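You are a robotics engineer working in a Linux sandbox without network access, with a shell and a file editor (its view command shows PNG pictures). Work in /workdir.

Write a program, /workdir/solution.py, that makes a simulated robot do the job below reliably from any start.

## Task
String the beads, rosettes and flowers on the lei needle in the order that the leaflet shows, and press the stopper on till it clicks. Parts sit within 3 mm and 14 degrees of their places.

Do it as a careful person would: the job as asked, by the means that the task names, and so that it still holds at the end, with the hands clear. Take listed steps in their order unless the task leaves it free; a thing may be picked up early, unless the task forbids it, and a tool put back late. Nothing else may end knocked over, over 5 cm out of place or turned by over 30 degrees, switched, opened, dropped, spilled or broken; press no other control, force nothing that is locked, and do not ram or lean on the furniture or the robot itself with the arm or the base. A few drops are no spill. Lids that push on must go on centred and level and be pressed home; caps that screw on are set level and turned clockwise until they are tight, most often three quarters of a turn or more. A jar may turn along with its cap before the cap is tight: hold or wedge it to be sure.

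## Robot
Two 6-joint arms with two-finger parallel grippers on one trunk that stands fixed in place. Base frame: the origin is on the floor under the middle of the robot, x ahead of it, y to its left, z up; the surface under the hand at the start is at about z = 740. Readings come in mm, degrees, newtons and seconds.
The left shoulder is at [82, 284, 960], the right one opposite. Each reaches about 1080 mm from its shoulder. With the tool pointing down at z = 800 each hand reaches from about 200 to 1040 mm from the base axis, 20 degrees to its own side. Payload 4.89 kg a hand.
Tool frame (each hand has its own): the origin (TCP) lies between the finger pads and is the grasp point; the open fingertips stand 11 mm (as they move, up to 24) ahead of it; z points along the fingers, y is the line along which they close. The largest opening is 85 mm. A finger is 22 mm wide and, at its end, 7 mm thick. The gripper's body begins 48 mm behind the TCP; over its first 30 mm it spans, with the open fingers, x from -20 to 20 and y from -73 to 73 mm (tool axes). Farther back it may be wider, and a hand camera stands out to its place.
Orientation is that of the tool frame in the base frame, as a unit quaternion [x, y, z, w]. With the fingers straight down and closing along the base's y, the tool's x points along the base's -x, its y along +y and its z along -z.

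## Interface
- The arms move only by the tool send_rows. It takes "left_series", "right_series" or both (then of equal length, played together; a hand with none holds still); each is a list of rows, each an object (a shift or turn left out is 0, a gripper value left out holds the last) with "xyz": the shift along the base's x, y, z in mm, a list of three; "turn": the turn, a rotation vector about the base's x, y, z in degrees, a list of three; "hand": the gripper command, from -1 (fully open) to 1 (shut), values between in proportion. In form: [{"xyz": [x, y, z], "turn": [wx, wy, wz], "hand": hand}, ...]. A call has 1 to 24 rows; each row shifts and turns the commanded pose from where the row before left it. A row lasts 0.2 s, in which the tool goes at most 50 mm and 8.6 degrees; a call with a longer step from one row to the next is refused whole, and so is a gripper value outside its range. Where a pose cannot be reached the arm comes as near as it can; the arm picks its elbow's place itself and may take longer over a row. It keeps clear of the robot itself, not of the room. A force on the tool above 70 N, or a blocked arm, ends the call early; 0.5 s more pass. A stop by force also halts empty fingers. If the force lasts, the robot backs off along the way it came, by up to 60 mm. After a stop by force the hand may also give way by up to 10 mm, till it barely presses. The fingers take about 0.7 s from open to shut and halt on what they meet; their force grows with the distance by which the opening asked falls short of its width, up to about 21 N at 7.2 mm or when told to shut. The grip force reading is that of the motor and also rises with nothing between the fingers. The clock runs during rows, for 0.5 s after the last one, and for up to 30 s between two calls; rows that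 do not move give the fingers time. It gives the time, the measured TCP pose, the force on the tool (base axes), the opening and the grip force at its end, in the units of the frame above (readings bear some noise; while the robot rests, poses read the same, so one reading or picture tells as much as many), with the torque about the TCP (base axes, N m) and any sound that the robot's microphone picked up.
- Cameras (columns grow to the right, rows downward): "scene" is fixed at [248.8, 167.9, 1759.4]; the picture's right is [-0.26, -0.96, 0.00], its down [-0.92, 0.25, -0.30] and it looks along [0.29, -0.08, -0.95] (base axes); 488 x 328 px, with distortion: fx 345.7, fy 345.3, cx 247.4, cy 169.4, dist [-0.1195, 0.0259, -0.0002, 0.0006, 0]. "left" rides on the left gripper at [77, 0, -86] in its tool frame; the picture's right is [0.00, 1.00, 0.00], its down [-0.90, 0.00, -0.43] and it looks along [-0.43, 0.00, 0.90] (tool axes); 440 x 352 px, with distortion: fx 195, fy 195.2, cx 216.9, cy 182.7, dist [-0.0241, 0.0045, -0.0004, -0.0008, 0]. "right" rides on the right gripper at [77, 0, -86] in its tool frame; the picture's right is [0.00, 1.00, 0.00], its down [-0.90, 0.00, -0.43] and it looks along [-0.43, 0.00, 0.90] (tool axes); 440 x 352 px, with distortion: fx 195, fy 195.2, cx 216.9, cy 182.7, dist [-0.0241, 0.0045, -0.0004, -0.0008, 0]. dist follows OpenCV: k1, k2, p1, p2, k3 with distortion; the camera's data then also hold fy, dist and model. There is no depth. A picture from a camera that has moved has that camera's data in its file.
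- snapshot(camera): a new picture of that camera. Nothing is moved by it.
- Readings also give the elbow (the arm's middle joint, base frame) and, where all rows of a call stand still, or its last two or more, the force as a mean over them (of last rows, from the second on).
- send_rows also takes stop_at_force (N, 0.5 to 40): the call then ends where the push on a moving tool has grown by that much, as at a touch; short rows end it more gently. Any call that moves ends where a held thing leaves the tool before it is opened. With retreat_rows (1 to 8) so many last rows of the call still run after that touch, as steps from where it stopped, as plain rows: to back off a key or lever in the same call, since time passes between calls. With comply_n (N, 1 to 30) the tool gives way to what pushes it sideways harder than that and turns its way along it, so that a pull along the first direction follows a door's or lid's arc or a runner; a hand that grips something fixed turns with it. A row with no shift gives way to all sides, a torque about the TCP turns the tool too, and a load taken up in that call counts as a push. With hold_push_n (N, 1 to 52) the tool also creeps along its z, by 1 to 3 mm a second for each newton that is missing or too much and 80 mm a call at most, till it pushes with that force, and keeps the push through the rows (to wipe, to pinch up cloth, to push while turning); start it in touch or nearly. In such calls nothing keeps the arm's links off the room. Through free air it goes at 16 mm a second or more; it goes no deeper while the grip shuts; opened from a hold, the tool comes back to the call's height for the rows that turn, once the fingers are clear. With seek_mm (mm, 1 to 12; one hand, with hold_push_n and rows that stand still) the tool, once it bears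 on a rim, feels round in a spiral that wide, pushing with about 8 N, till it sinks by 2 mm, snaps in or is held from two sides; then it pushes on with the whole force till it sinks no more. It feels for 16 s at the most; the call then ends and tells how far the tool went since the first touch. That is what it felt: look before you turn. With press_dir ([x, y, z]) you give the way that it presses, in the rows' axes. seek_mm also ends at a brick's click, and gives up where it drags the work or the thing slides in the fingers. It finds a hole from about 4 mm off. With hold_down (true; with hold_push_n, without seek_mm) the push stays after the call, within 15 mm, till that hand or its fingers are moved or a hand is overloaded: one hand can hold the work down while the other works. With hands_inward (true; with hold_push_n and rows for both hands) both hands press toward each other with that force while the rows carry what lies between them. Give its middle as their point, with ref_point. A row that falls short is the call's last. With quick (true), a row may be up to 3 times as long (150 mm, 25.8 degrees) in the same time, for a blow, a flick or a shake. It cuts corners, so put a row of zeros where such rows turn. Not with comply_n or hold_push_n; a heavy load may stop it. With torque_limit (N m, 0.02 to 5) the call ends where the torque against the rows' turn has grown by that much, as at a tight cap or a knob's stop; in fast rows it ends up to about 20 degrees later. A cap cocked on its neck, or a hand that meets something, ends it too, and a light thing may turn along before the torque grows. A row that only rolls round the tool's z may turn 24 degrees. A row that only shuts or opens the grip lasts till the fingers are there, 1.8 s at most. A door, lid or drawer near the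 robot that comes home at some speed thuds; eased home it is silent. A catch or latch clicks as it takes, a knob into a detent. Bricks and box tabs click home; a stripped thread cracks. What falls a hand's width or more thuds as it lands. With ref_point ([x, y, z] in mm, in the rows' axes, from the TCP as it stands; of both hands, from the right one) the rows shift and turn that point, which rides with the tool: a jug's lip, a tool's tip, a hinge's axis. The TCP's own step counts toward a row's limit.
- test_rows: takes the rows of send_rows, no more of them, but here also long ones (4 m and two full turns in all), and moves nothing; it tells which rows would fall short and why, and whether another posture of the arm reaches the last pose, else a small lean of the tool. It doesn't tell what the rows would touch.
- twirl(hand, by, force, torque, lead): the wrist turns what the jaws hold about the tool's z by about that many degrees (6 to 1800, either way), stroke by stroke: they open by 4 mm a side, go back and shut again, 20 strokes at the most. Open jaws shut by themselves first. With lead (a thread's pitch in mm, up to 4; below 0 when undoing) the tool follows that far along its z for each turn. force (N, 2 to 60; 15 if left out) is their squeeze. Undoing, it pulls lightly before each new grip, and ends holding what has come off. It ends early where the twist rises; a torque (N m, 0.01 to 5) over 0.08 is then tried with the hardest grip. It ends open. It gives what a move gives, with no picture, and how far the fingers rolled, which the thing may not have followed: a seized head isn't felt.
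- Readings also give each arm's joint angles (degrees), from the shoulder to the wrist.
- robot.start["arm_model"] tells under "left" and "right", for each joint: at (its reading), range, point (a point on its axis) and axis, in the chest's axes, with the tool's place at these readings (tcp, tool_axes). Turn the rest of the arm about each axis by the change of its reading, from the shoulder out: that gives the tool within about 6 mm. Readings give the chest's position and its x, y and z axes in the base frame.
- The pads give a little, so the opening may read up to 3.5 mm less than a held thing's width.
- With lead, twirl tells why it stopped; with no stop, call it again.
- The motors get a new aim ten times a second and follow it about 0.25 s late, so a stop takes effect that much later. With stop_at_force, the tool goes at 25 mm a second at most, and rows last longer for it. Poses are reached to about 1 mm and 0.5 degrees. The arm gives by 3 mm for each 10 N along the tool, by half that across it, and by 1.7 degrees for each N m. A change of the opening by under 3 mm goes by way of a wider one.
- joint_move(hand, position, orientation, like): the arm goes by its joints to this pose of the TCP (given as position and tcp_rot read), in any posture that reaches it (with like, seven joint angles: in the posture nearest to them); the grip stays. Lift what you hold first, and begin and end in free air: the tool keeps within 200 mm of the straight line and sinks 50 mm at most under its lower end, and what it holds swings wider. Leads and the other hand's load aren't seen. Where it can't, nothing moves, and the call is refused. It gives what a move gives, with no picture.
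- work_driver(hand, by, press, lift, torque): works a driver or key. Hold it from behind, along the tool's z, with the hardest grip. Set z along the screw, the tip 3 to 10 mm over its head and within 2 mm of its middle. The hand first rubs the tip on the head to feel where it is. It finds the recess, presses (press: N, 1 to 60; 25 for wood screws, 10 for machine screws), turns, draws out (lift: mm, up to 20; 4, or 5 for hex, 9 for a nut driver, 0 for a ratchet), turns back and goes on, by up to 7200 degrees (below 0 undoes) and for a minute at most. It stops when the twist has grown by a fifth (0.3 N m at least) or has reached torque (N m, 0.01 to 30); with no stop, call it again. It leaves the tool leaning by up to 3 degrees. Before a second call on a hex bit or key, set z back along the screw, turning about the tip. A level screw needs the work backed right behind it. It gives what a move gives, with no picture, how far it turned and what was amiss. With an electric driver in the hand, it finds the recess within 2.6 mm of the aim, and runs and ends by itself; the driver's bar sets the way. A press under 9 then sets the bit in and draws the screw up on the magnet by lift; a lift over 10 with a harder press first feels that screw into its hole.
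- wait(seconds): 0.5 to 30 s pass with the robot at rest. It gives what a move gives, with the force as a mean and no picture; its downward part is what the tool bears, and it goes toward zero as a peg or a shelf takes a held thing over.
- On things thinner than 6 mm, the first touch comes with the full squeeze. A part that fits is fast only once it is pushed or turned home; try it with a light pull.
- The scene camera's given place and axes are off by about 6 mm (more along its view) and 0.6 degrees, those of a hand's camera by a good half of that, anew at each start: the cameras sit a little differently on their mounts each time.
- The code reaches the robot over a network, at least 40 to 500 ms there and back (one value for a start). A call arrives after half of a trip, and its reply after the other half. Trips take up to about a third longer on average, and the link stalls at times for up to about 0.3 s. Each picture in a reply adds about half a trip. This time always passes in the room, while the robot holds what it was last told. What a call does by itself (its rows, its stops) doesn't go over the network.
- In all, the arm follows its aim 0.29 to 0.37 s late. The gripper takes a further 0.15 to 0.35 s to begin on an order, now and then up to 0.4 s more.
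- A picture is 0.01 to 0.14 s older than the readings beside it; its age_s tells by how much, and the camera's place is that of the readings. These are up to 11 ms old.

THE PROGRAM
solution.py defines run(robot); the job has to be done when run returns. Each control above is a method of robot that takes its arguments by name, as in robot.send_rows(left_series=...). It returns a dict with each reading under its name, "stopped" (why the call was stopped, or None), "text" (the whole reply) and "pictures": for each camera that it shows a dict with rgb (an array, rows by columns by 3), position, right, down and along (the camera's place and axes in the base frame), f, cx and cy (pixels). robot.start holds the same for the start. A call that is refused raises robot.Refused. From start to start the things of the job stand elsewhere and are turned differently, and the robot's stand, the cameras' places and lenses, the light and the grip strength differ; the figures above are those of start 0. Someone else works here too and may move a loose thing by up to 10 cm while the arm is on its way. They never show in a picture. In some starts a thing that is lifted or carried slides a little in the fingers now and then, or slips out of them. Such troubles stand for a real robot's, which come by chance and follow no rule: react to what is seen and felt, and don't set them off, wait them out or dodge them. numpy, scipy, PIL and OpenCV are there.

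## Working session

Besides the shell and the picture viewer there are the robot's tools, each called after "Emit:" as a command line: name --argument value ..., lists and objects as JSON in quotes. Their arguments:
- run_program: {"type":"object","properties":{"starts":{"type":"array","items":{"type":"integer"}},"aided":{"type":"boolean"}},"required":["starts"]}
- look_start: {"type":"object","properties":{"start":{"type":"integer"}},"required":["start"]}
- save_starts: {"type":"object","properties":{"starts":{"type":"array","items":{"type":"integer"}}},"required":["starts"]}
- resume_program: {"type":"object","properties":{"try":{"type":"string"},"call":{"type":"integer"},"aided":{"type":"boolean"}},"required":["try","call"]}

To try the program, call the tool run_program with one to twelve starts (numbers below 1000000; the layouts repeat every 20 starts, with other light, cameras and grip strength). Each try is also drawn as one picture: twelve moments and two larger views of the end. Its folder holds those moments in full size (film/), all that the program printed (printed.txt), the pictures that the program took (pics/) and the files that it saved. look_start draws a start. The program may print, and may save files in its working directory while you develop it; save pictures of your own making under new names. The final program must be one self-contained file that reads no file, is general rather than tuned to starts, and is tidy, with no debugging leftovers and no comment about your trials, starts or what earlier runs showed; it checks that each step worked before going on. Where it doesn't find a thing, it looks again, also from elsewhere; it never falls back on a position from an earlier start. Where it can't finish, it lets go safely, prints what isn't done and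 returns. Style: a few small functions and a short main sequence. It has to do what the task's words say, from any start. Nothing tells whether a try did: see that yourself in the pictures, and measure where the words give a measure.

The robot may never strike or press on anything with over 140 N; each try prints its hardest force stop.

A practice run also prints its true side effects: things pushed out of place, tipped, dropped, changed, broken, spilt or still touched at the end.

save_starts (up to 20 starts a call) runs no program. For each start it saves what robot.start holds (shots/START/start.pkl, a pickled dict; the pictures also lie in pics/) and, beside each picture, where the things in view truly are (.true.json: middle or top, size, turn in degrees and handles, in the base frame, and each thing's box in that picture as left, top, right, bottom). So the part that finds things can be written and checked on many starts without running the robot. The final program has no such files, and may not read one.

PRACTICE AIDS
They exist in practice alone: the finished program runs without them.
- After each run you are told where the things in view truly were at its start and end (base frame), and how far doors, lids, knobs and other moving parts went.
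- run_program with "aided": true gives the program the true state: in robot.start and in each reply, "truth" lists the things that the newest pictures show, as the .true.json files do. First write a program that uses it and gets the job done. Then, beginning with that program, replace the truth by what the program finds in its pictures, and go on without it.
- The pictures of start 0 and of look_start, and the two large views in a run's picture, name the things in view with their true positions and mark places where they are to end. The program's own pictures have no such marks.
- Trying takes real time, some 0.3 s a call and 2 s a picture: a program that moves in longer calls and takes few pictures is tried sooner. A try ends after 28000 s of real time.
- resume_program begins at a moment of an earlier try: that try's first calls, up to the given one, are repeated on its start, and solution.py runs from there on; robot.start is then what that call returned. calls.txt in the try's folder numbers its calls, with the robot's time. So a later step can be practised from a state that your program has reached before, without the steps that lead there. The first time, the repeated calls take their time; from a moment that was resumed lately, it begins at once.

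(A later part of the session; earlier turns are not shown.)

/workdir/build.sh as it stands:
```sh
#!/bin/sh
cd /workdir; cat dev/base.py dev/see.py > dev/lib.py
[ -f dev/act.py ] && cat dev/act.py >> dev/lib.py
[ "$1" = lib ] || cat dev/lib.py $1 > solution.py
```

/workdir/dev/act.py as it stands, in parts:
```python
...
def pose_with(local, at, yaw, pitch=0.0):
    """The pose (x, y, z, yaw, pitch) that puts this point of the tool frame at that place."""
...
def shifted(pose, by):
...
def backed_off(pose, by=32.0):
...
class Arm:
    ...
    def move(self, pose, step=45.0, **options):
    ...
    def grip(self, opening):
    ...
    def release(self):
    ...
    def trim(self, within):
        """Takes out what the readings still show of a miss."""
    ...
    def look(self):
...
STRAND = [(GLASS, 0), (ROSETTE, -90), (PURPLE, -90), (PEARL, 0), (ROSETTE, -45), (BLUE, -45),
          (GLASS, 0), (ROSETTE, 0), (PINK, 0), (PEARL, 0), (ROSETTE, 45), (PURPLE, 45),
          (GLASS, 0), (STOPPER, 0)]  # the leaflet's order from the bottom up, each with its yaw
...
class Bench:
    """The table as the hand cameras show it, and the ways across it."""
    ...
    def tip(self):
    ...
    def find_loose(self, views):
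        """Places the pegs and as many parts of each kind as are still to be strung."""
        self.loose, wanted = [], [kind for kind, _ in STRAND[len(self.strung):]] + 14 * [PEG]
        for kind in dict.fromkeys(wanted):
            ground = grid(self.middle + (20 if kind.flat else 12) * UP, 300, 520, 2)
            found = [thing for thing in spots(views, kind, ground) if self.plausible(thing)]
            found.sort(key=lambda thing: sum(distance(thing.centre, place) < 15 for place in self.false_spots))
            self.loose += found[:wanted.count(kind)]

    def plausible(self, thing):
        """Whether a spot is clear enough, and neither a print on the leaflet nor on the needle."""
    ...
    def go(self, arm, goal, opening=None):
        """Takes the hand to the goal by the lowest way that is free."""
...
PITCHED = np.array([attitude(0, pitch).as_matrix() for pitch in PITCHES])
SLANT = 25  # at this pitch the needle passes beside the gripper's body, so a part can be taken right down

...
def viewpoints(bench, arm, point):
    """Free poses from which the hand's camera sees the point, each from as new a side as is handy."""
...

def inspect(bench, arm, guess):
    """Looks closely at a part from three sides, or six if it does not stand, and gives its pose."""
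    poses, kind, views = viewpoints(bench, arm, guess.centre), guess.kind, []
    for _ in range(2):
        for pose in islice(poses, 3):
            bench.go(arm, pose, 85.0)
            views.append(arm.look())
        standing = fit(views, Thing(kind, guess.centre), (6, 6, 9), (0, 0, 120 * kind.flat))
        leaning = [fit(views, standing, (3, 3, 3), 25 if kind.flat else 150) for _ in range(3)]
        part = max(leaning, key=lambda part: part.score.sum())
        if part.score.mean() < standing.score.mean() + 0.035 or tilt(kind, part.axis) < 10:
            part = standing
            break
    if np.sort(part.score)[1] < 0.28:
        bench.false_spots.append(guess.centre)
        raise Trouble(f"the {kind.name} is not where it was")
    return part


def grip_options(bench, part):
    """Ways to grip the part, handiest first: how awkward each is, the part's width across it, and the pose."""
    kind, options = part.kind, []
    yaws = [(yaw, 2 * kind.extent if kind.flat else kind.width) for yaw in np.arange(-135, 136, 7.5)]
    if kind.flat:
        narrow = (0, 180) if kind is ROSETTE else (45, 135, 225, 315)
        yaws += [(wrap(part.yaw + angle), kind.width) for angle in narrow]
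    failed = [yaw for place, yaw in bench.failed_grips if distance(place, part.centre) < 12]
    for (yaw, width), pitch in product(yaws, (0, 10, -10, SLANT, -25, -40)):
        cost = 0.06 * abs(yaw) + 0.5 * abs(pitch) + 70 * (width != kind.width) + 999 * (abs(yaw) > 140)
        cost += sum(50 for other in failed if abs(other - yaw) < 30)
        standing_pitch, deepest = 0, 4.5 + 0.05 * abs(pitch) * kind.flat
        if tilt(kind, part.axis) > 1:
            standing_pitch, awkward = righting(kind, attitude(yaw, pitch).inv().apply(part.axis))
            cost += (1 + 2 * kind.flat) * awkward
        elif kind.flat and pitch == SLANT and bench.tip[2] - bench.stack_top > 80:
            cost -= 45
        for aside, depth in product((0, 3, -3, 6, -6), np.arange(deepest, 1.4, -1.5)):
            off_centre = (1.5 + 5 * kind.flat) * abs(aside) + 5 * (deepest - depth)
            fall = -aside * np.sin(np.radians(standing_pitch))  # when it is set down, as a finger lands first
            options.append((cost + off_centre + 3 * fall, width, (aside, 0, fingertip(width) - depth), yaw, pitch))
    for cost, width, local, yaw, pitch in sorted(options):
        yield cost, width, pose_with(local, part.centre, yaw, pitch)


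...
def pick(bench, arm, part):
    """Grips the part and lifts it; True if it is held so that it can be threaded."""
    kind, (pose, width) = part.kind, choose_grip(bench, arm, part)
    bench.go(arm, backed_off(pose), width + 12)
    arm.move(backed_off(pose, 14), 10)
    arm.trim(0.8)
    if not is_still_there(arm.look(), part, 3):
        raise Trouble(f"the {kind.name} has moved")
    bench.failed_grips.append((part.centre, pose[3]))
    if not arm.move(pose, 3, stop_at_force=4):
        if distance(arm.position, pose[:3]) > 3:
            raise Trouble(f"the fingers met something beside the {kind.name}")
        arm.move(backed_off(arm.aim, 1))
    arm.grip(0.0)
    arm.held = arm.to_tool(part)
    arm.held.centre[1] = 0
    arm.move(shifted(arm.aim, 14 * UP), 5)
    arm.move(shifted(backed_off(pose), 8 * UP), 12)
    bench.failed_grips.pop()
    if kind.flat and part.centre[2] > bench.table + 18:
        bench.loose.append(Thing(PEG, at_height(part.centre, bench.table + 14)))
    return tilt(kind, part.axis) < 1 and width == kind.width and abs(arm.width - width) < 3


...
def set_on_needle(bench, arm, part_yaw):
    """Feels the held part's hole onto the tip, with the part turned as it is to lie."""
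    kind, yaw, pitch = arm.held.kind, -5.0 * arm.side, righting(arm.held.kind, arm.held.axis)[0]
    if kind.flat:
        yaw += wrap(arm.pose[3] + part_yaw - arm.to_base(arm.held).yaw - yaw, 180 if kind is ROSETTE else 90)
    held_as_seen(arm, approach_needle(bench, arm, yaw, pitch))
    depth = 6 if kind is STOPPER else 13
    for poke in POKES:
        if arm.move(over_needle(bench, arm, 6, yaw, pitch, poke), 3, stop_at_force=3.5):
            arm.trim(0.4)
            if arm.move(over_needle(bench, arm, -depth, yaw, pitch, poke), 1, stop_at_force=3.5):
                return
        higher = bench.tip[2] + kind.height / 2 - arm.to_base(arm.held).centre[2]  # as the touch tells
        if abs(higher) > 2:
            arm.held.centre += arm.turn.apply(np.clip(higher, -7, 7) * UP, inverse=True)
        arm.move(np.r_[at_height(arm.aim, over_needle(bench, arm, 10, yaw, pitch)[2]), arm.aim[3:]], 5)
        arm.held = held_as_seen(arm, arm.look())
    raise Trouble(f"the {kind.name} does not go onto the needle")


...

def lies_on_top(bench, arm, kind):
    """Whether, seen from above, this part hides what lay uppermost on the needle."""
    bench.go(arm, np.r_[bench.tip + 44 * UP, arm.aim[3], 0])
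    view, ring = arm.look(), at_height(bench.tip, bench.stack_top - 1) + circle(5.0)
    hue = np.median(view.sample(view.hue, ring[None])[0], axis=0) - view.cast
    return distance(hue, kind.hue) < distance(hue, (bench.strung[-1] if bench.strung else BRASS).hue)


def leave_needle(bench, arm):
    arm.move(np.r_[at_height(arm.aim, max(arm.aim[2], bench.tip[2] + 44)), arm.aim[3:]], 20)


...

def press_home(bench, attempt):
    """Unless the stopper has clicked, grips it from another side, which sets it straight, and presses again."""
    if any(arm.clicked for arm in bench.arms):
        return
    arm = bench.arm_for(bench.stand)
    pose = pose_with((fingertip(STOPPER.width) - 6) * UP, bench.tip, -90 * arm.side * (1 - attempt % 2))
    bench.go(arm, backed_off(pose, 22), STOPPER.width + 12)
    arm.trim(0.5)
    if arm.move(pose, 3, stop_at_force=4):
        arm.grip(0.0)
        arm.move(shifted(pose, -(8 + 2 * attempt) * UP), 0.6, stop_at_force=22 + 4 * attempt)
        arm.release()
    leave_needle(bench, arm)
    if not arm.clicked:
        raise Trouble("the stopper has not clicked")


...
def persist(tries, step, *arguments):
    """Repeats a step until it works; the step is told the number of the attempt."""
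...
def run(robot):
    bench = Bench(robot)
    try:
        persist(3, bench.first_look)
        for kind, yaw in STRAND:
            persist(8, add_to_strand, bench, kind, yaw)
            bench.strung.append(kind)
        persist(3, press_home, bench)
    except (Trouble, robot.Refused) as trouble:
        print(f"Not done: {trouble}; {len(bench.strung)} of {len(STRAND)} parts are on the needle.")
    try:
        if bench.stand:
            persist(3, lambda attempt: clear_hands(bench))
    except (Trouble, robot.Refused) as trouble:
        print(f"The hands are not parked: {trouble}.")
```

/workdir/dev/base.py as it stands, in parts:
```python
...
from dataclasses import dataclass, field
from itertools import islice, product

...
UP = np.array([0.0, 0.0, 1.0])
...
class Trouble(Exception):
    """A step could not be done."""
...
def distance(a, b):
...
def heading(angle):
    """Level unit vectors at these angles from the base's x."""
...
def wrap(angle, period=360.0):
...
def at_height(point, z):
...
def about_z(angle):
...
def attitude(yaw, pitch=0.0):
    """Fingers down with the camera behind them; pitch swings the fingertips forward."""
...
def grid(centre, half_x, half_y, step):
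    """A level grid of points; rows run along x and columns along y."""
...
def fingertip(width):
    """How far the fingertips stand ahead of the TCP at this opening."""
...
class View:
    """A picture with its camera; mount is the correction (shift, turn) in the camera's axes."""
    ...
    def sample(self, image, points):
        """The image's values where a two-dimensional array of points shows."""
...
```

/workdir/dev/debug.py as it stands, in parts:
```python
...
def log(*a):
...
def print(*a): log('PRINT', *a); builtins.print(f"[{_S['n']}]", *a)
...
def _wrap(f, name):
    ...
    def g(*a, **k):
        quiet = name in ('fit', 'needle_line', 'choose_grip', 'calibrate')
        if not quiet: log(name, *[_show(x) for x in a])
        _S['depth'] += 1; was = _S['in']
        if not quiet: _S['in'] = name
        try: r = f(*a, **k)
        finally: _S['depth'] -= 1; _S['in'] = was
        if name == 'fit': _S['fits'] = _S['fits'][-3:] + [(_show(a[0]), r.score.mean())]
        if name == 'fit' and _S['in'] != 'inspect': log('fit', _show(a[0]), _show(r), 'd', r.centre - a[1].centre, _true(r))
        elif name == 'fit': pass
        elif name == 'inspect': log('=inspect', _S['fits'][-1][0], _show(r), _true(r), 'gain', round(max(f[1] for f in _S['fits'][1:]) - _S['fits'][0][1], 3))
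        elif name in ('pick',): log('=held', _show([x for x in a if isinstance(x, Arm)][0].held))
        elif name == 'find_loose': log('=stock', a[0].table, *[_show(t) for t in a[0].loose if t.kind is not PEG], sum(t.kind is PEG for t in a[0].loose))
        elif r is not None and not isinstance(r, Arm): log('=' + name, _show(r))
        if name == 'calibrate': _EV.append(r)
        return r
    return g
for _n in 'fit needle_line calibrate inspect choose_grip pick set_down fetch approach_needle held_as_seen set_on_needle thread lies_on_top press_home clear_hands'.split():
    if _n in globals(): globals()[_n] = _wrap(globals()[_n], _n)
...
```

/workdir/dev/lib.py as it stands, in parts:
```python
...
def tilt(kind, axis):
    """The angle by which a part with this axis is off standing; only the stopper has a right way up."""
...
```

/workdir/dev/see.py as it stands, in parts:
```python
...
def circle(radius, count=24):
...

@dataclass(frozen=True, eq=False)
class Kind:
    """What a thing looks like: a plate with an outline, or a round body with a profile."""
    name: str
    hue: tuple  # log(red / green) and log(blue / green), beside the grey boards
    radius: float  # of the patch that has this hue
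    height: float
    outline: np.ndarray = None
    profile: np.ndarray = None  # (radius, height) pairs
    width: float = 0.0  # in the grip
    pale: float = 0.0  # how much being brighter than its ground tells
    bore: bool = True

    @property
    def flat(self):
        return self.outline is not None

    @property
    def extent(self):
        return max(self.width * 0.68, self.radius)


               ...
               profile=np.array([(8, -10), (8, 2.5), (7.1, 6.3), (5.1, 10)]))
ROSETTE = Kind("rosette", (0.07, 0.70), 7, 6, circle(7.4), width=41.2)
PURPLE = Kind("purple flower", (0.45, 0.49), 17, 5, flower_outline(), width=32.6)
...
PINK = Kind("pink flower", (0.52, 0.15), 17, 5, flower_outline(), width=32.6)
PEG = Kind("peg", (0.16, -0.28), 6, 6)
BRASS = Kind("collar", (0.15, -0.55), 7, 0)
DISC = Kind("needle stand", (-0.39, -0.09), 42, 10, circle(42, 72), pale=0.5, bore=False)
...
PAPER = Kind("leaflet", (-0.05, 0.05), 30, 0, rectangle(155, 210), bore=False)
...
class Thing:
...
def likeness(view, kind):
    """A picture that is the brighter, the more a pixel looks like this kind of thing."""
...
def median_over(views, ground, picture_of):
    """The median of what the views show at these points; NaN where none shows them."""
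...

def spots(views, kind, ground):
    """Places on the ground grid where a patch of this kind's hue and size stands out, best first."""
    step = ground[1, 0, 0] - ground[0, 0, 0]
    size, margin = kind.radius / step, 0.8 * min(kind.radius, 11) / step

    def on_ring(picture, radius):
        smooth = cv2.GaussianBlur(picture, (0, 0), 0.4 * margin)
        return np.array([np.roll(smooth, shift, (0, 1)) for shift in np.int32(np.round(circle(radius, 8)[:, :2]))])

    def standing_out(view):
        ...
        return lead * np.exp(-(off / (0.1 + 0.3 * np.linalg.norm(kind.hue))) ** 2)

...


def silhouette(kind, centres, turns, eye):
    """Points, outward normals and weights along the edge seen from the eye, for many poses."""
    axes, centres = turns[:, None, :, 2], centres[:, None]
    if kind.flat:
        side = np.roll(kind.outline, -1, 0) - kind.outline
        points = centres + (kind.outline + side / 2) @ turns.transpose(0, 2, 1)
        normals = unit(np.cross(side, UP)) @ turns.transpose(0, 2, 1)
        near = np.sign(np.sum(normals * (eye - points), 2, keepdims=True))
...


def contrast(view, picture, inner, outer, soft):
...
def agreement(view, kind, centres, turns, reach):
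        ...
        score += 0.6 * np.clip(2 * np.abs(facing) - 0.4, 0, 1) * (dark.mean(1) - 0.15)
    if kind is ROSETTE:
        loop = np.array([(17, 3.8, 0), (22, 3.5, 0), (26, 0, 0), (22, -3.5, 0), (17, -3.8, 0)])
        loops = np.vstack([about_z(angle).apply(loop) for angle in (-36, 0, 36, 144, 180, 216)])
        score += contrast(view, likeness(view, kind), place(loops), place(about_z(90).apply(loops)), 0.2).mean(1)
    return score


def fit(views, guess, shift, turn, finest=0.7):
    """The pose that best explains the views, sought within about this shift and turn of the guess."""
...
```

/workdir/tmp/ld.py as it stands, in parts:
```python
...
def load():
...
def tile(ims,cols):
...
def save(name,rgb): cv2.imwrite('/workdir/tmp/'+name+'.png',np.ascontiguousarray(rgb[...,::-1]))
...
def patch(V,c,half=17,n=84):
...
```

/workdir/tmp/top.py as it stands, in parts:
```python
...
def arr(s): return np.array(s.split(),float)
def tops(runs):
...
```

View /workdir/tmp/a.png

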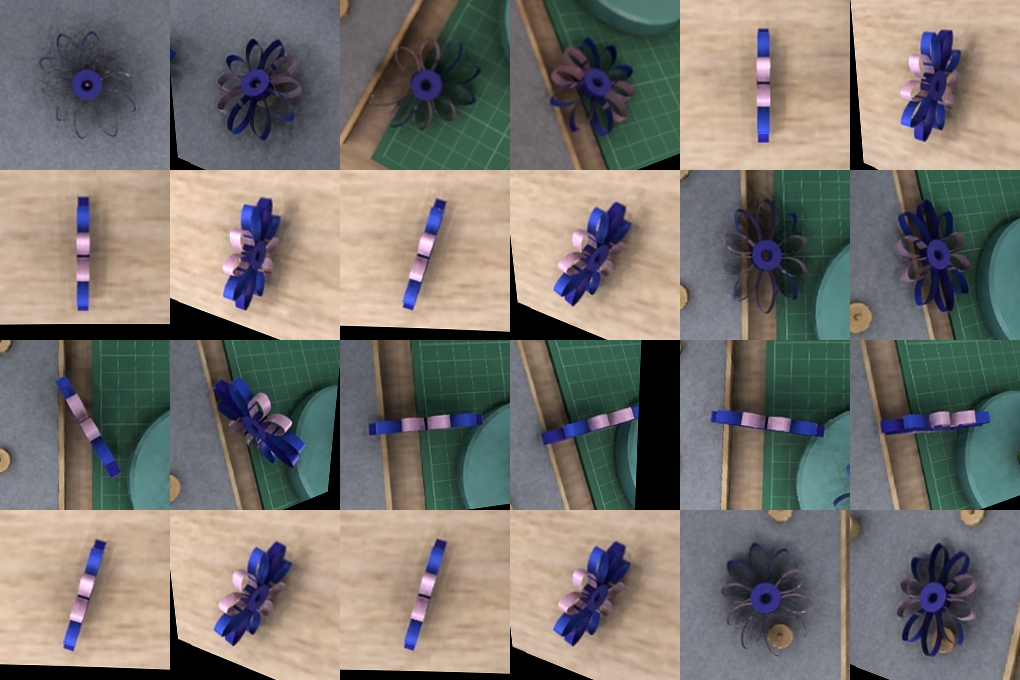

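```bash
cd /workdir/tmp && cat > ros2.py <<'E'
from ld import *
R,T=pickle.load(open('ros.pkl','rb'))
acc=[]
for r in R:
    if r['tilt']<2 and r['c'][2]>759:
        for p in r['pics']:
            v=View(p,r['mount'],85,r['cast']); g=r['c']+about_z(r['yaw']).apply(grid(np.zeros(3),35,35,0.125).reshape(-1,3)).reshape(561,561,3)
            acc.append(np.log(v.sample(p['rgb'].astype(np.float32),g)+12))
m=np.mean(acc,0); m=(m+m[::-1]+m[:,::-1]+m[::-1,::-1])/4; m=np.exp(m); m=np.uint8(np.clip((m-m.min())/(np.percentile(m,99)-m.min())*255,0,255))
for k in range(0,561,40): m[k,::4]=255; m[::4,k]=255
save('a',m)
E
python ros2.py
```

```text
(no output)
```

View /workdir/tmp/a.png

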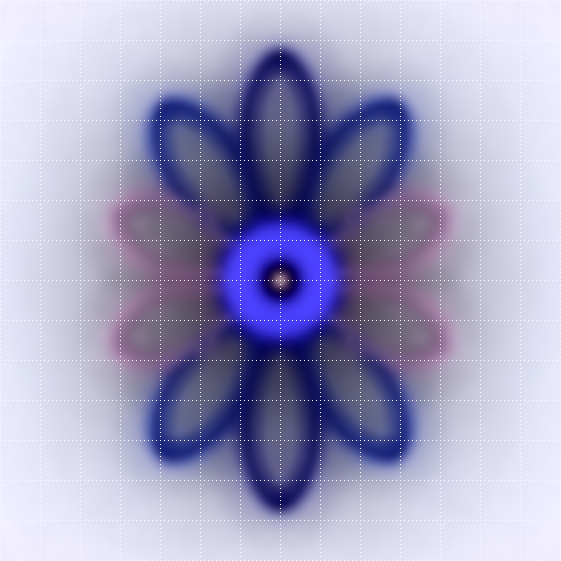

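```bash
cd /workdir/tmp && cat > ros3.py <<'E'
from ld import *
R,T=pickle.load(open('ros.pkl','rb'))
def loops(grow,span=100,n=7):
    arc=heading(np.linspace(-span,span,n))*(10.3+grow,4.1+grow,0)
    return np.vstack([about_z(a+h).apply(arc+(L-10.3,0,0)) for a,L in ((-33,26),(0,28),(33,26)) for h in (0,180)])
ang=np.arange(-90,90,1.0); turns=Rotation.from_euler('z',ang[:,None],degrees=True).as_matrix()
def scan(v,c,var):
    place=lambda loc: c+loc@turns.transpose(0,2,1)
    pic={'L':v.light,'G':v.light-v.hue.sum(2)/3,'B':-v.hue[...,1],'GB':v.light-v.hue.sum(2)/3-v.hue[...,1],'RB':v.light+v.hue[...,0]*0.5-v.hue[...,1]}[var[0]]
    return contrast(v,np.float32(pic),place(loops(var[1],var[2])),place(loops(0,var[2])),var[3]).mean(1)
VV=[(r,[View(p,r['mount'],85,r['cast']) for p in r['pics'][:3]]) for r in R if r['tilt']<15]
TV=[]
for t in T:
    v=View(t['pic']); v.eye,v.axes=t['eye'],t['axes']; TV.append((t,v))
for var in product(('L','G','B','GB','RB'),(2.5,4),(60,100),(0.15,)):
    E=[];Mg=[];S=[]
    for r,V in VV:
        s=np.mean([scan(v,r['c'],var) for v in V],0); d=np.abs(wrap(ang-r['yaw'],180))
        E.append(wrap(ang[np.argmax(s)]-r['yaw'],180)); Mg.append(s[d<6].max()-s[d>15].max()); S.append(s.max())
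    E=np.array(E); F=[];M2=[]
    for t,v in TV:
        s=scan(v,t['c'],var); d=np.abs(wrap(ang-t['yaw'],180)); near=d<25
        F.append(wrap(ang[near][np.argmax(s[near])]-t['yaw'],180))
    F=np.array(F)
    print(var,'bad',(abs(E)>8).sum(),'sd',E[abs(E)<8].std().round(1),'margin',np.percentile(Mg,[0,5,50]).round(2),'s',np.percentile(S,[0,50]).round(2),'| needle bad',(abs(F)>6).sum(),'/',len(F),'sd',F[abs(F)<=6].std().round(1),abs(F).max())
E
python ros3.py
```

```text
('L', 2.5, 60, 0.15) bad 0 sd 0.8 margin [0.08 0.12 0.28] s [0.41 0.68] | needle bad 4 / 52 sd 1.1 17.0
('L', 2.5, 100, 0.15) bad 1 sd 0.9 margin [0.01 0.06 0.19] s [0.25 0.54] | needle bad 11 / 52 sd 1.1 22.0
('L', 4, 60, 0.15) bad 0 sd 0.9 margin [0.01 0.13 0.23] s [0.46 0.73] | needle bad 2 / 52 sd 1.1 16.0
('L', 4, 100, 0.15) bad 1 sd 0.9 margin [-0.02  0.05  0.13] s [0.33 0.6 ] | needle bad 16 / 52 sd 1.3 23.0
('G', 2.5, 60, 0.15) bad 0 sd 0.8 margin [0.07 0.17 0.29] s [0.41 0.71] | needle bad 1 / 52 sd 0.9 21.0
('G', 2.5, 100, 0.15) bad 0 sd 0.9 margin [0.02 0.1  0.2 ] s [0.35 0.58] | needle bad 5 / 52 sd 0.8 23.0
('G', 4, 60, 0.15) bad 0 sd 0.7 margin [0.01 0.14 0.22] s [0.49 0.76] | needle bad 0 / 52 sd 1.0 4.0
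('G', 4, 100, 0.15) bad 0 sd 0.9 margin [0.03 0.06 0.14] s [0.38 0.64] | needle bad 1 / 52 sd 1.1 18.0
('B', 2.5, 60, 0.15) bad 0 sd 0.8 margin [0.05 0.22 0.32] s [0.21 0.55] | needle bad 0 / 52 sd 0.8 2.0
('B', 2.5, 100, 0.15) bad 0 sd 0.7 margin [0.01 0.14 0.21] s [0.21 0.49] | needle bad 0 / 52 sd 0.7 2.0
('B', 4, 60, 0.15) bad 0 sd 0.6 margin [0.03 0.19 0.28] s [0.22 0.58] | needle bad 0 / 52 sd 0.7 2.0
('B', 4, 100, 0.15) bad 0 sd 0.6 margin [0.02 0.11 0.2 ] s [0.27 0.54] | needle bad 0 / 52 sd 0.7 2.0
('GB', 2.5, 60, 0.15) bad 0 sd 0.8 margin [0.07 0.19 0.32] s [0.42 0.77] | needle bad 1 / 52 sd 0.9 21.0
('GB', 2.5, 100, 0.15) bad 0 sd 0.9 margin [0.01 0.12 0.21] s [0.35 0.65] | needle bad 1 / 52 sd 0.8 16.0
('GB', 4, 60, 0.15) bad 1 sd 0.5 margin [-0.01  0.15  0.23] s [0.49 0.82] | needle bad 0 / 52 sd 0.9 3.0
('GB', 4, 100, 0.15) bad 0 sd 0.9 margin [0.01 0.09 0.16] s [0.44 0.72] | needle bad 0 / 52 sd 0.9 3.0
('RB', 2.5, 60, 0.15) bad 0 sd 0.8 margin [0.08 0.2  0.32] s [0.41 0.76] | needle bad 0 / 52 sd 0.9 4.0
('RB', 2.5, 100, 0.15) bad 0 sd 0.9 margin [0.05 0.14 0.23] s [0.35 0.63] | needle bad 5 / 52 sd 1.0 22.0
('RB', 4, 60, 0.15) bad 0 sd 0.7 margin [0.01 0.16 0.27] s [0.48 0.81] | needle bad 0 / 52 sd 1.0 3.0
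('RB', 4, 100, 0.15) bad 0 sd 0.8 margin [0.05 0.1  0.18] s [0.43 0.7 ] | needle bad 0 / 52 sd 1.2 4.0
```

```bash
cd /workdir && python - <<'E'
s=open('dev/see.py').read()
a=s.index("    if kind is ROSETTE:\n        loop ="); b=s.index("    return score\n\n\ndef fit")
s=s[:a]+'''    if kind is ROSETTE:
        score += 1.5 * contrast(view, view.hue[..., 1], place(loop_ends(0)), place(loop_ends(2.5)), 0.15).mean(1)
'''+s[b:]
s=s.replace('''@dataclass(frozen=True, eq=False)
class Kind:''','''@cache
def loop_ends(outside):
    """Points so far outside the ends of a rosette's six blue loops."""
    end = heading(np.linspace(-60, 60, 5)) * (10.3 + outside, 4.1 + outside, 0)
    return np.vstack([about_z(angle + side).apply(end + (middle, 0, 0))
                      for angle, middle in ((-33, 15.7), (0, 17.7), (33, 15.7)) for side in (0, 180)])


@dataclass(frozen=True, eq=False)
class Kind:''')
open('dev/see.py','w').write(s)
s=open('dev/base.py').read()
s=s.replace("from itertools import","from functools import cache\nfrom itertools import")
open('dev/base.py','w').write(s)
E
./build.sh lib; cd tmp; cat > t38.py <<'E'
from ld import *
D=pickle.load(open('../runs/018_start38/pics.pkl','rb'))
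V=[View(D['pics'][i],D['mount']['right'],85,D['cast']['right']) for i in range(209,215)]
g=np.array([673.31,-226.71,760.05])
for n in (3,6):
    st=fit(V[:n],Thing(PINK,g),(6,6,9),(0,0,120)); print(st.centre,st.yaw,st.score)
    for _ in range(3):
        p=fit(V[:n],st,(3,3,3),25); print('  ',p.centre,tilt(PINK,p.axis),p.yaw,p.score)
save('a',tile([patch(v,g,42,220)[1] for v in V],3))
E
python t38.py
```

```text
[ 674.17 -226.1   763.99] -43.98887600267657 [0.64 0.41 0.13]
   [ 673.4  -226.22  763.62] 26.98845937845512 -45.20488315237255 [0.8  0.59 0.23]
   [ 673.38 -226.24  763.61] 26.6377466232541 -45.2680064100865 [0.8  0.59 0.23]
   [ 673.36 -226.24  763.71] 26.689707560045182 -45.13191891272119 [0.8  0.59 0.23]
[ 674.34 -225.99  763.73] -134.00435760374984 [ 0.63  0.42  0.13  0.51 -0.01  0.58]
   [ 673.33 -226.08  763.7 ] 26.931930049527203 -128.7565291902679 [0.81 0.57 0.23 0.75 0.07 0.81]
   [ 673.34 -226.12  763.67] 26.624406000309783 -129.4375164686523 [0.8  0.59 0.22 0.75 0.08 0.81]
   [ 673.41 -226.15  763.7 ] 26.67888195337682 -129.47611476736512 [0.81 0.58 0.22 0.74 0.08 0.81]
```

View /workdir/tmp/a.png

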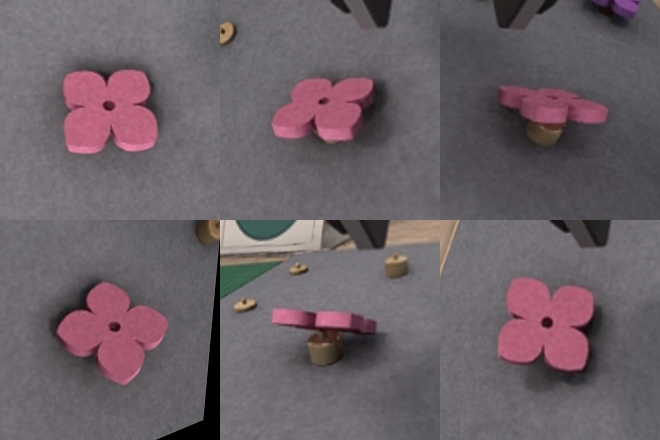

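```bash
cd /workdir/tmp && cat > ros4.py <<'E'
from ld import *
R,T=pickle.load(open('ros.pkl','rb')); ok=[]
for r in R:
    V=[View(p,r['mount'],85,r['cast']) for p in r['pics'][:3]]; t0=time.time()
    st=fit(V,Thing(ROSETTE,r['guess']),(6,6,9),(0,0,120))
    p=max((fit(V,st,(3,3,3),25) for _ in range(2)),key=lambda p:p.score.sum())
    ey=wrap(st.yaw-r['yaw'],180); gain=p.score.mean()-st.score.mean()
    if r['tilt']>60:
        e=[fit(V,Thing(ROSETTE,at_height(r['guess'],762),about_z(a)*Rotation.from_euler('x',90,degrees=True)),(20,20,4),(0,0,40)) for a in (0,60,120)]
        e=max(e,key=lambda p:p.score.sum())
        print(r['run'],'EDGE guess',r['guess']-r['true'],'st',st.score,'lean',p.score,'edge',e.centre-r['true'],round(wrap(e.yaw-r['yaw'],180)),e.score)
    elif r['tilt']>2 or abs(ey)>3 or gain>0.05: print(r['run'],'tilt',r['tilt'],'fit',round(tilt(ROSETTE,p.axis)),'gain',round(gain,2),'ey',round(ey),st.centre-r['true'],st.score)
    else: ok.append([*(st.centre-r['true']),ey,gain,np.median(st.score),tilt(ROSETTE,p.axis)])
ok=np.array(ok); print(len(ok),ok.mean(0),ok.std(0),ok.min(0),ok.max(0))
E
timeout 560 python ros4.py
```

```text
017_start25 tilt 0 fit 5 gain 0.05 ey 0 [ 0.73 -0.16  0.16] [1.66 1.74 1.63]
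017_start30 tilt 0 fit 4 gain 0.07 ey 0 [ 0.01 -0.4   0.18] [1.81 1.73 1.69]
017_start31 tilt 0 fit 5 gain 0.07 ey 1 [ 0.27 -0.22  0.04] [1.79 1.63 1.52]
017_start31 tilt 0 fit 4 gain 0.08 ey 0 [ 0.34 -0.2  -0.2 ] [1.85 1.67 1.57]
018_start26 tilt 9 fit 9 gain 0.16 ey 0 [ 0.28 -0.12  0.15] [1.62 1.96 1.44]
018_start26 tilt 9 fit 9 gain 0.38 ey -3 [ 0.67 -0.42 -1.23] [1.08 1.81 0.83]
018_start26 tilt 9 fit 10 gain 0.45 ey -4 [ 0.92 -0.37  0.12] [1.07 1.81 0.65]
018_start30 tilt 31 fit 25 gain 0.67 ey -1 [-0.99 -0.77  1.31] [0.88 1.31 0.65]
018_start30 EDGE guess [  0.26   1.06 -18.  ] st [0.46 0.78 0.9 ] lean [0.46 1.7  0.86] edge [-0.18  0.61 -0.07] 7 [0.55 1.16 1.26]
018_start30 EDGE guess [21.26  1.13 -1.  ] st [0.59 0.59 0.51] lean [0.51 0.74 0.62] edge [0.84 0.7  0.9 ] 7 [0.61 1.08 1.12]
018_start30 EDGE guess [19.26 -5.87 -1.  ] st [0.54 0.64 0.54] lean [0.57 0.68 0.61] edge [-0.33  0.17  0.96] 5 [0.47 1.3  1.07]
018_start30 tilt 14 fit 9 gain 0.1 ey -1 [-0.04 -0.41 -0.63] [1.76 2.02 1.12]
018_start30 EDGE guess [ 0.26  1.13 -2.  ] st [0.37 0.66 0.8 ] lean [0.46 0.98 0.77] edge [-0.17 -1.79 -0.7 ] -2 [0.1  1.1  1.04]
018_start30 EDGE guess [ 0.26 25.13 -2.  ] st [0.6  0.43 0.49] lean [0.63 0.46 0.5 ] edge [ 0.65 -0.08  2.19] 7 [0.62 0.68 0.58]
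018_start30 EDGE guess [-0.74 -4.87 -4.  ] st [0.44 0.39 0.74] lean [0.59 0.37 0.95] edge [ 0.55 -0.96 -0.92] -7 [0.58 0.85 0.97]
018_start30 EDGE guess [19.26 -5.87 -1.  ] st [0.56 0.57 0.53] lean [0.58 0.65 0.59] edge [-0.09 -0.15  0.59] 6 [0.59 1.3  1.09]
018_start30 EDGE guess [15.26 -3.87 -1.  ] st [0.51 0.58 0.48] lean [0.54 0.63 0.52] edge [ 0.05 -0.01  1.37] 6 [0.55 1.28 1.08]
018_start33 tilt 17 fit 16 gain 0.48 ey -39 [-1.73 -0.09 -0.52] [1.22 1.09 1.1 ]
018_start33 tilt 14 fit 14 gain 0.52 ey -5 [-1.86 -0.14 -0.08] [1.05 1.71 0.81]
018_start33 tilt 8 fit 8 gain 0.31 ey -1 [-1.73 -0.53  0.26] [1.32 1.72 1.19]
018_start33 tilt 4 fit 4 gain 0.09 ey 0 [ 0.8  -0.49  1.33] [1.88 1.75 1.77]
018_start35 tilt 4 fit 8 gain 0.19 ey 0 [0.81 0.61 0.23] [1.92 1.89 1.45]
018_start35 tilt 3 fit 6 gain 0.18 ey 0 [-0.72  0.12  0.67] [1.67 1.87 1.44]
018_start35 tilt 0 fit 4 gain 0.05 ey 0 [ 0.32 -0.29 -0.38] [2.14 2.02 1.85]
018_start35 tilt 0 fit 4 gain 0.05 ey 0 [ 0.29  0.24 -0.44] [2.18 2.05 1.86]
018_start37 tilt 17 fit 16 gain 0.38 ey 2 [ 1.52  0.38 -0.24] [1.12 1.09 1.02]
018_start37 tilt 25 fit 19 gain 0.41 ey 1 [ 1.92  0.42 -0.  ] [1.58 1.61 0.95]
018_start37 EDGE guess [  4.   -3.5 -11.1] st [0.63 0.64 0.91] lean [0.37 0.92 1.31] edge [0.53 0.24 0.28] 6 [0.5  1.16 1.32]
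018_start37 EDGE guess [-11.    -0.75 -18.1 ] st [0.42 0.66 0.61] lean [0.4  0.63 0.85] edge [0.63 0.45 0.17] -7 [0.62 1.11 1.27]
018_start37 EDGE guess [ 2.   1.5 -1.1] st [0.46 0.9  0.85] lean [0.6  0.73 1.09] edge [1.05 0.39 0.08] -6 [0.49 1.1  1.28]
018_start37 EDGE guess [-2.   1.5 -1.1] st [0.44 0.87 0.84] lean [0.48 0.73 1.13] edge [0.57 0.37 0.82] 6 [0.58 1.11 1.1 ]
018_start37 EDGE guess [-4.   1.5 -1.1] st [0.45 0.85 0.83] lean [0.44 0.79 1.18] edge [ 0.16  0.73 -0.22] -5 [0.39 1.12 1.27]
018_start37 EDGE guess [ 2.   3.5 -1.1] st [0.46 0.75 0.96] lean [0.5  0.71 1.25] edge [ 0.43  0.79 -0.29] -6 [0.46 1.09 1.3 ]
018_start37 EDGE guess [ 4.   1.5 -1.1] st [0.46 0.75 0.89] lean [0.44 0.7  1.16] edge [ 1.25  0.47 -0.06] -7 [0.56 1.08 1.25]
018_start37 EDGE guess [ 0.   1.5 -1.1] st [0.52 0.9  0.81] lean [0.53 1.18 0.75] edge [ 0.51  0.81 -0.28] -6 [0.48 1.06 1.17]
018_start37 EDGE guess [-4.   1.5 -1.1] st [0.55 0.84 0.85] lean [0.54 1.17 0.85] edge [-0.25  0.6   0.64] -7 [0.55 0.97 1.26]
018_start37 EDGE guess [-4.   1.5 -1.1] st [0.41 0.87 0.89] lean [0.46 0.7  1.19] edge [ 0.82  0.65 -0.19] -7 [0.56 1.09 1.23]
018_start37 EDGE guess [ 0.   1.5 -1.1] st [0.44 0.88 0.82] lean [0.45 0.75 1.14] edge [ 1.16  0.47 -0.44] -7 [0.57 1.09 1.3 ]
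018_start37 EDGE guess [-2.   1.5 -1.1] st [0.49 0.85 0.81] lean [0.52 1.17 0.75] edge [ 0.73  0.15 -0.27] -8 [0.57 0.95 1.34]
018_start38 tilt 0 fit 4 gain 0.05 ey 0 [ 0.35 -0.39  0.15] [1.78 1.57 1.72]
77 [ 0.13 -0.2   0.36 -0.07  0.01  1.8   1.29] [0.9  0.67 0.37 0.3  0.01 0.1  1.14] [-2.01 -1.73 -0.37 -0.76 -0.    1.57  0.11] [1.51 0.92 1.29 0.64 0.05 2.01 5.32]
```

```bash
cd /workdir && python tmp/sum.py runs/018_* | sed 's/??|//g; s/ [0-9u ]*\.*[0-9]* rss/ rss/'
```

```text
start26 gl|ro F2.5 +0>+6|pu +1>+2|pe|ro +0>+0|bl +1>+1|gl|ro F2.8 +2>+3|pi +0>+1|pe|ro F2.3 +0>+0|pu -1>+3|gl|st snap rss 445
start30 gl|ro +0>+6|pu +0>+0|pe|ro +0>+0|bl +0>+2|gl|?? NOSNAP rss 408
start33 gl|ro[5] +1>+12|pu +0>+1|pe F2.1|ro +0>+0|bl F2.5 +1>+2|gl|ro +1>-11|pi +0>+0|pe|ro +0>+1|pu +0>+2|gl F2.3|st snap rss 433
start35 gl|ro +1>+1|pu +1>-4|pe|ro[2] F2.9 +0>-4|bl +1>-9|gl|ro F2.1 +0>+0|pi F2.5 +1>+1|pe F2.1|ro +1>+1|pu F2.0 +0>+1|gl|st snap rss 422
start37 gl|ro F1.1S -1>+16|pu +1>+0|pe|ro +0>+0|bl +0>-2|gl|ro +0>+0|pi -1>+0|pe NOSNAP rss 456
start38 gl|ro +0>+2|pu +0>+5|pe|ro +0>-1|bl +0>-5|gl|ro +0>+0 NOSNAP rss 397
```

```bash
cd /workdir && python - <<'E'
s=open('dev/act.py').read()
def rep(a,b):
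    global s
    assert s.count(a)==1,a
    s=s.replace(a,b)
a=s.index("def inspect("); b=s.index("def grip_options")
s=s[:a]+'''def best_tilted(bench, views, standing):
    """The best fit of the part as it may lean or lie or, being a rosette, stand on its edge."""
    kind = standing.kind
    fits = [fit(views, standing, (3, 3, 3), 25 if kind.flat else 150) for _ in range(3)]
    if kind is ROSETTE:
        centre = at_height(standing.centre, bench.table + 24)
        fits += [fit(views, Thing(kind, centre, attitude(yaw, 0) * ON_EDGE), (20, 20, 5), (0, 0, 40))
                 for yaw in (0, 45, 90, 135)]
    return max(fits, key=lambda part: part.score.sum())


def inspect(bench, arm, guess):
    """Looks closely at a part from three sides, or six if it does not stand, and gives its pose."""
    poses, kind, views = viewpoints(bench, arm, guess.centre), guess.kind, []
    for _ in range(2):
        for pose in islice(poses, 3):
            bench.go(arm, pose, 85.0)
            views.append(arm.look())
        standing = fit(views, Thing(kind, guess.centre), (6, 6, 9), (0, 0, 120 * kind.flat))
        part = best_tilted(bench, views, standing)
        if part.score.mean() < standing.score.mean() + 0.035 or tilt(kind, part.axis) < 10 - 3 * kind.flat:
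            part = standing
            break
    if np.median(part.score) < (0.7 if kind is ROSETTE else 0.28):
        bench.false_spots.append(guess.centre)
        raise Trouble(f"the {kind.name} is not where it was")
    return part


'''+s[b:]
rep('''SLANT = 25 ''','''ON_EDGE = Rotation.from_euler("x", 90, degrees=True)
SLANT = 25 ''')
rep("attitude(yaw, 0) * ON_EDGE","about_z(yaw) * ON_EDGE")
rep("np.arange(deepest, 1.4, -1.5)","np.arange(deepest, 1.4, -0.75 if kind.flat else -1.5)")
rep('''        arm.move(backed_off(arm.aim, 1))
    arm.grip(0.0)''','''        arm.move(backed_off(arm.aim, 2))
    elif kind.flat:
        arm.trim(1.2)
    arm.grip(0.0)''')
rep('''        narrow = (0, 180) if kind is ROSETTE else (45, 135, 225, 315)
        yaws += [(wrap(part.yaw + angle), kind.width) for angle in narrow]
''','''        yaws += [(wrap(part.yaw + angle), kind.width) for angle in range(kind.narrow, 360, kind.period)]
''')
rep("- yaw, 180 if kind is ROSETTE else 90)","- yaw, kind.period)")
a=s.index("def lies_on_top"); b=s.index("def leave_needle")
s=s[:a]+'''def look_down_needle(bench, arm):
    bench.go(arm, np.r_[bench.tip + 44 * UP, arm.aim[3], 0])
    return arm.look()


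def lies_on_top(bench, arm, kind):
    """Whether, seen from above, this part hides what lay uppermost on the needle."""
    view, ring = look_down_needle(bench, arm), at_height(bench.tip, bench.stack_top - 1) + circle(5.0)
    hue = np.median(view.sample(view.hue, ring[None])[0], axis=0) - view.cast
    return distance(hue, kind.hue) < distance(hue, (bench.strung[-1] if bench.strung else BRASS).hue)


'''+s[b:]
rep('''def press_home(''','''def straighten(bench, kind, yaw, attempt):
    """Checks the yaw of the flat part uppermost on the needle; if it is off, grips the part there and turns it."""
    arm = min(bench.arms, key=lambda arm: distance(arm.position, bench.tip))
    wanted = Thing(kind, at_height(bench.tip, bench.stack_top + kind.height / 2), about_z(yaw))
    off = wrap(fit([look_down_needle(bench, arm)], wanted, (2, 2, 0), (0, 0, 25)).yaw - yaw, kind.period)
    if abs(off) < 8 + 2 * attempt:
        return
    hand_yaw = wrap(yaw + kind.narrow + 5 * arm.side, kind.period) - 5 * arm.side
    local = (0, 0, fingertip(kind.width) - (8 if kind is ROSETTE else -5.5))  # a flower has no room under it
    pose = pose_with(local, wanted.centre, hand_yaw + off, 35)
    bench.go(arm, np.r_[at_height(pose, bench.tip[2] + 44), pose[3:]], kind.width + 12)
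    if arm.move(shifted(pose, 12 * UP), 5, stop_at_force=4):
        arm.trim(0.6)
        if not arm.move(pose, 2, stop_at_force=3):
            arm.move(backed_off(arm.aim, 2))
        arm.grip(0.0)
        arm.move(arm.aim + pose_with(local, wanted.centre, hand_yaw, 35) - pose)
        arm.release()
    leave_needle(bench, arm)
    raise Trouble(f"the {kind.name} lay {abs(off):.0f} degrees off its place")


def press_home(''')
rep('''            bench.strung.append(kind)
''','''            if kind.flat:
                persist(4, straighten, bench, kind, yaw)
            bench.strung.append(kind)
''')
open('dev/act.py','w').write(s)
s=open('dev/see.py').read()
rep('''    bore: bool = True
''','''    bore: bool = True
    narrow: int = 45  # a plate is narrowest across this yaw,
    period: int = 90  # and looks the same again after this turn
''')
rep("circle(7.4), width=41.2)","circle(7.4), width=41.2, narrow=0, period=180)")
open('dev/see.py','w').write(s)
s=open('dev/debug.py').read()
rep("lies_on_top press_home","lies_on_top straighten press_home")
rep("_S['in'] != 'inspect'","_S['in'] != 'inspect'")
rep("_S['fits'] = _S['fits'][-3:] + ","_S['fits'] = (_S['fits'] if a[1].score is not 0.0 or tilt(a[1].kind, a[1].axis) > 1 else []) + ".replace("a[1].score is not 0.0","np.ndim(a[1].score)"))
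open('dev/debug.py','w').write(s)
E
./build.sh dev/debug.py; cd tmp; cat > top2.py <<'E'
from top import *
E={}
for run,v,k,st,res,T in tops(sorted(glob.glob('../runs/01[34578]*'))):
    if not(k.flat and res): continue
    key='rosette' if k is ROSETTE else 'flower'
    T=[t for t in T if key in t['name'] and 'board' not in t['name'] and t['centre'][2]>780]
    if not T: continue
    t=max(T,key=lambda t:t['centre'][2]); z=t['centre'][2]
    res=[wrap(fit([v],Thing(k,at_height(st,z),about_z(t['yaw']+off)),(2,2,0),(0,0,25)).yaw-t['yaw'],k.period) for off in (0,18,-18)]
    E.setdefault((key,round(z/5)*5),[]).append(res)
for k,e in sorted(E.items()):
    e=np.array(e); print(k,len(e),'mean',e.mean().round(1),'sd',e.std().round(1),'max',np.abs(e).max(0).round(1))
E
timeout 500 python top2.py
```

```text
('flower', 790) 25 mean 0.5 sd 0.9 max [2.2 2.5 2. ]
('flower', 815) 24 mean 0.2 sd 1.6 max [4.5 4.4 4.4]
('flower', 840) 22 mean -0.8 sd 1.4 max [3.4 3.6 3.6]
('flower', 865) 21 mean 0.7 sd 0.9 max [2.3 2.3 2.2]
('rosette', 785) 25 mean -0.4 sd 1.7 max [7.4 7.7 7.8]
('rosette', 810) 24 mean 0.5 sd 0.5 max [1.4 1.4 1.5]
('rosette', 835) 23 mean -0.1 sd 0.6 max [1.7 1.6 1.4]
('rosette', 860) 21 mean -0.3 sd 0.5 max [1.3 1.3 1.5]
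```

```bash
cd /workdir && python - <<'E'
def rep(a,b):
    global s
    assert s.count(a)==1,a
    s=s.replace(a,b)
s=open('dev/see.py').read()
a=s.index("def spots("); b=s.index("def silhouette")
s=s[:a]+'''def standing_out(view, kind, ground):
    """How much a patch of this kind's hue and size stands out at each point of the ground grid."""
    step = ground[1, 0, 0] - ground[0, 0, 0]
    size, margin = kind.radius / step, 0.8 * min(kind.radius, 11) / step

    def on_ring(picture, radius):
        smooth = cv2.GaussianBlur(picture, (0, 0), 0.4 * margin)
        return np.array([np.roll(smooth, shift, (0, 1)) for shift in np.int32(np.round(circle(radius, 8)[:, :2]))])

    like, hue = view.sample(likeness(view, kind), ground), view.sample(view.hue, ground)
    lead = on_ring(like, size - margin).mean(0) - np.sort(on_ring(like, size + margin), 0)[-3:].mean(0)
    off = np.linalg.norm(on_ring(hue, size - margin).mean(0) - np.float32(view.cast + kind.hue), axis=2)
    return lead * np.exp(-(off / (0.1 + 0.3 * np.linalg.norm(kind.hue))) ** 2)


def spots(views, kind, middle):
    """Places round the middle of the table where a thing of this kind seems to lie, best first."""
    grounds = [grid(middle + height * UP, 300, 520, 2) for height in ((9, 21) if kind.flat else (12,))]
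    scores = np.nan_to_num([median_over(views, ground, lambda view: standing_out(view, kind, ground))
                            for ground in grounds])
    best_near = cv2.dilate(scores.max(0), np.ones((int(1.5 * kind.radius) | 1,) * 2))
    found = [Thing(kind, grounds[level][i, j].copy(), score=scores[level, i, j])
             for level, i, j in np.argwhere((scores >= best_near) & (scores > 0.01))]
    return sorted(found, key=lambda thing: -thing.score)


'''+s[b:]
open('dev/see.py','w').write(s)
s=open('dev/act.py').read()
rep('''            ground = grid(self.middle + (20 if kind.flat else 12) * UP, 300, 520, 2)
            found = [thing for thing in spots(views, kind, ground) if self.plausible(thing)]
''','''            found = [thing for thing in spots(views, kind, self.middle) if self.plausible(thing)]
''')
open('dev/act.py','w').write(s)
E
./build.sh dev/debug.py; cd tmp; cat > stock.py <<'E'
from top import *
class R: start={f'{a}_{k}':v for a in('left','right') for k,v in (('position',[500,0,1000]),('tcp_rot',[0,1,0,0]))}
tot=miss=0
for run in sorted(sum((glob.glob('../runs/'+p) for p in sys.argv[1:]),[])):
    D=pickle.load(open(run+'/pics.pkl','rb')); L=open(run+'/log.txt').read(); P=D['pics']; out=[]
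    for m in re.finditer(r"<leaflet \[(.*?)\] ax\[(.*?)\] yaw(-?\d+).*\n.*<mat \[(.*?)\].*\n.*\n.*\n.*find_loose +pics\[(.*?)\]\n.*=stock (\S+)(.*)",L):
        lc,lax,ly,mc,ids,tb,old=m.groups(); ids=[int(i) for i in ids.split(',')]; h=len(ids)//2
        V=[View(P[i],D['mount'][a],85,D['cast'][a]) for i,a in zip(ids,['left']*h+['right']*h)]
        b=Bench(R); b.table=float(tb); st=arr(re.findall(r"<needle stand \[(.*?)\]",L[:m.start()])[-1]); b.stand=Thing(DISC,st); b.middle=at_height(st,b.table)
        b.plates=[(Thing(PAPER,arr(lc),about_z(float(ly))*Rotation.from_euler('y',-60,degrees=True)),None)]
        n=L[:m.start()].count('=lies_on_top True'); b.strung=[k for k,_ in STRAND[:n]]; b.find_loose(V)
        T={}
        for i in ids:
            for t in P[i]['truth']:
                if t['name'] in('ribbon rosette','lei flower','glass bead','pearl bead','needle stopper') and t['centre'][2]<775: T[tuple(np.round(np.array(t['centre'][:2])/8))]=t
        bad=[]
        for t in b.loose:
            if t.kind is PEG: continue
            w=t.kind.name.split()[0] if 'flower' not in t.kind.name else 'flower'; tot+=1
            if min([distance(u['centre'][:2],t.centre[:2]) for u in T.values() if w in u['name']],default=99)>9: bad.append(f"FALSE {t.kind.name}{t.centre} {t.score:.2f}")
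        for u in T.values():
            if not any(distance(u['centre'][:2],t.centre[:2])<9 for t in b.loose if t.kind is not PEG): bad.append(f"MISS {u['name']}{u['centre']} t{u['tilt']}"); miss+=1
        if bad: print(run[-11:],n,*bad,flush=True)
print(tot,miss)
E
(timeout 570 python stock.py '018_start3[358]' > s1.txt 2>&1 & timeout 570 python stock.py '017*' '018_start26' > s2.txt 2>&1; wait); cut -c1-260 s1.txt s2.txt
```

```text
018_start33 10 FALSE rosette[ 627.59 -108.3   761.05] 0.09 MISS ribbon rosette[625.0, -99.0, 744.0] t4
381 1
018_start26 8 FALSE pink flower[751.19 -69.11 761.  ] 0.21 MISS lei flower[757.0, -62.0, 754.0] t30
246 1
```

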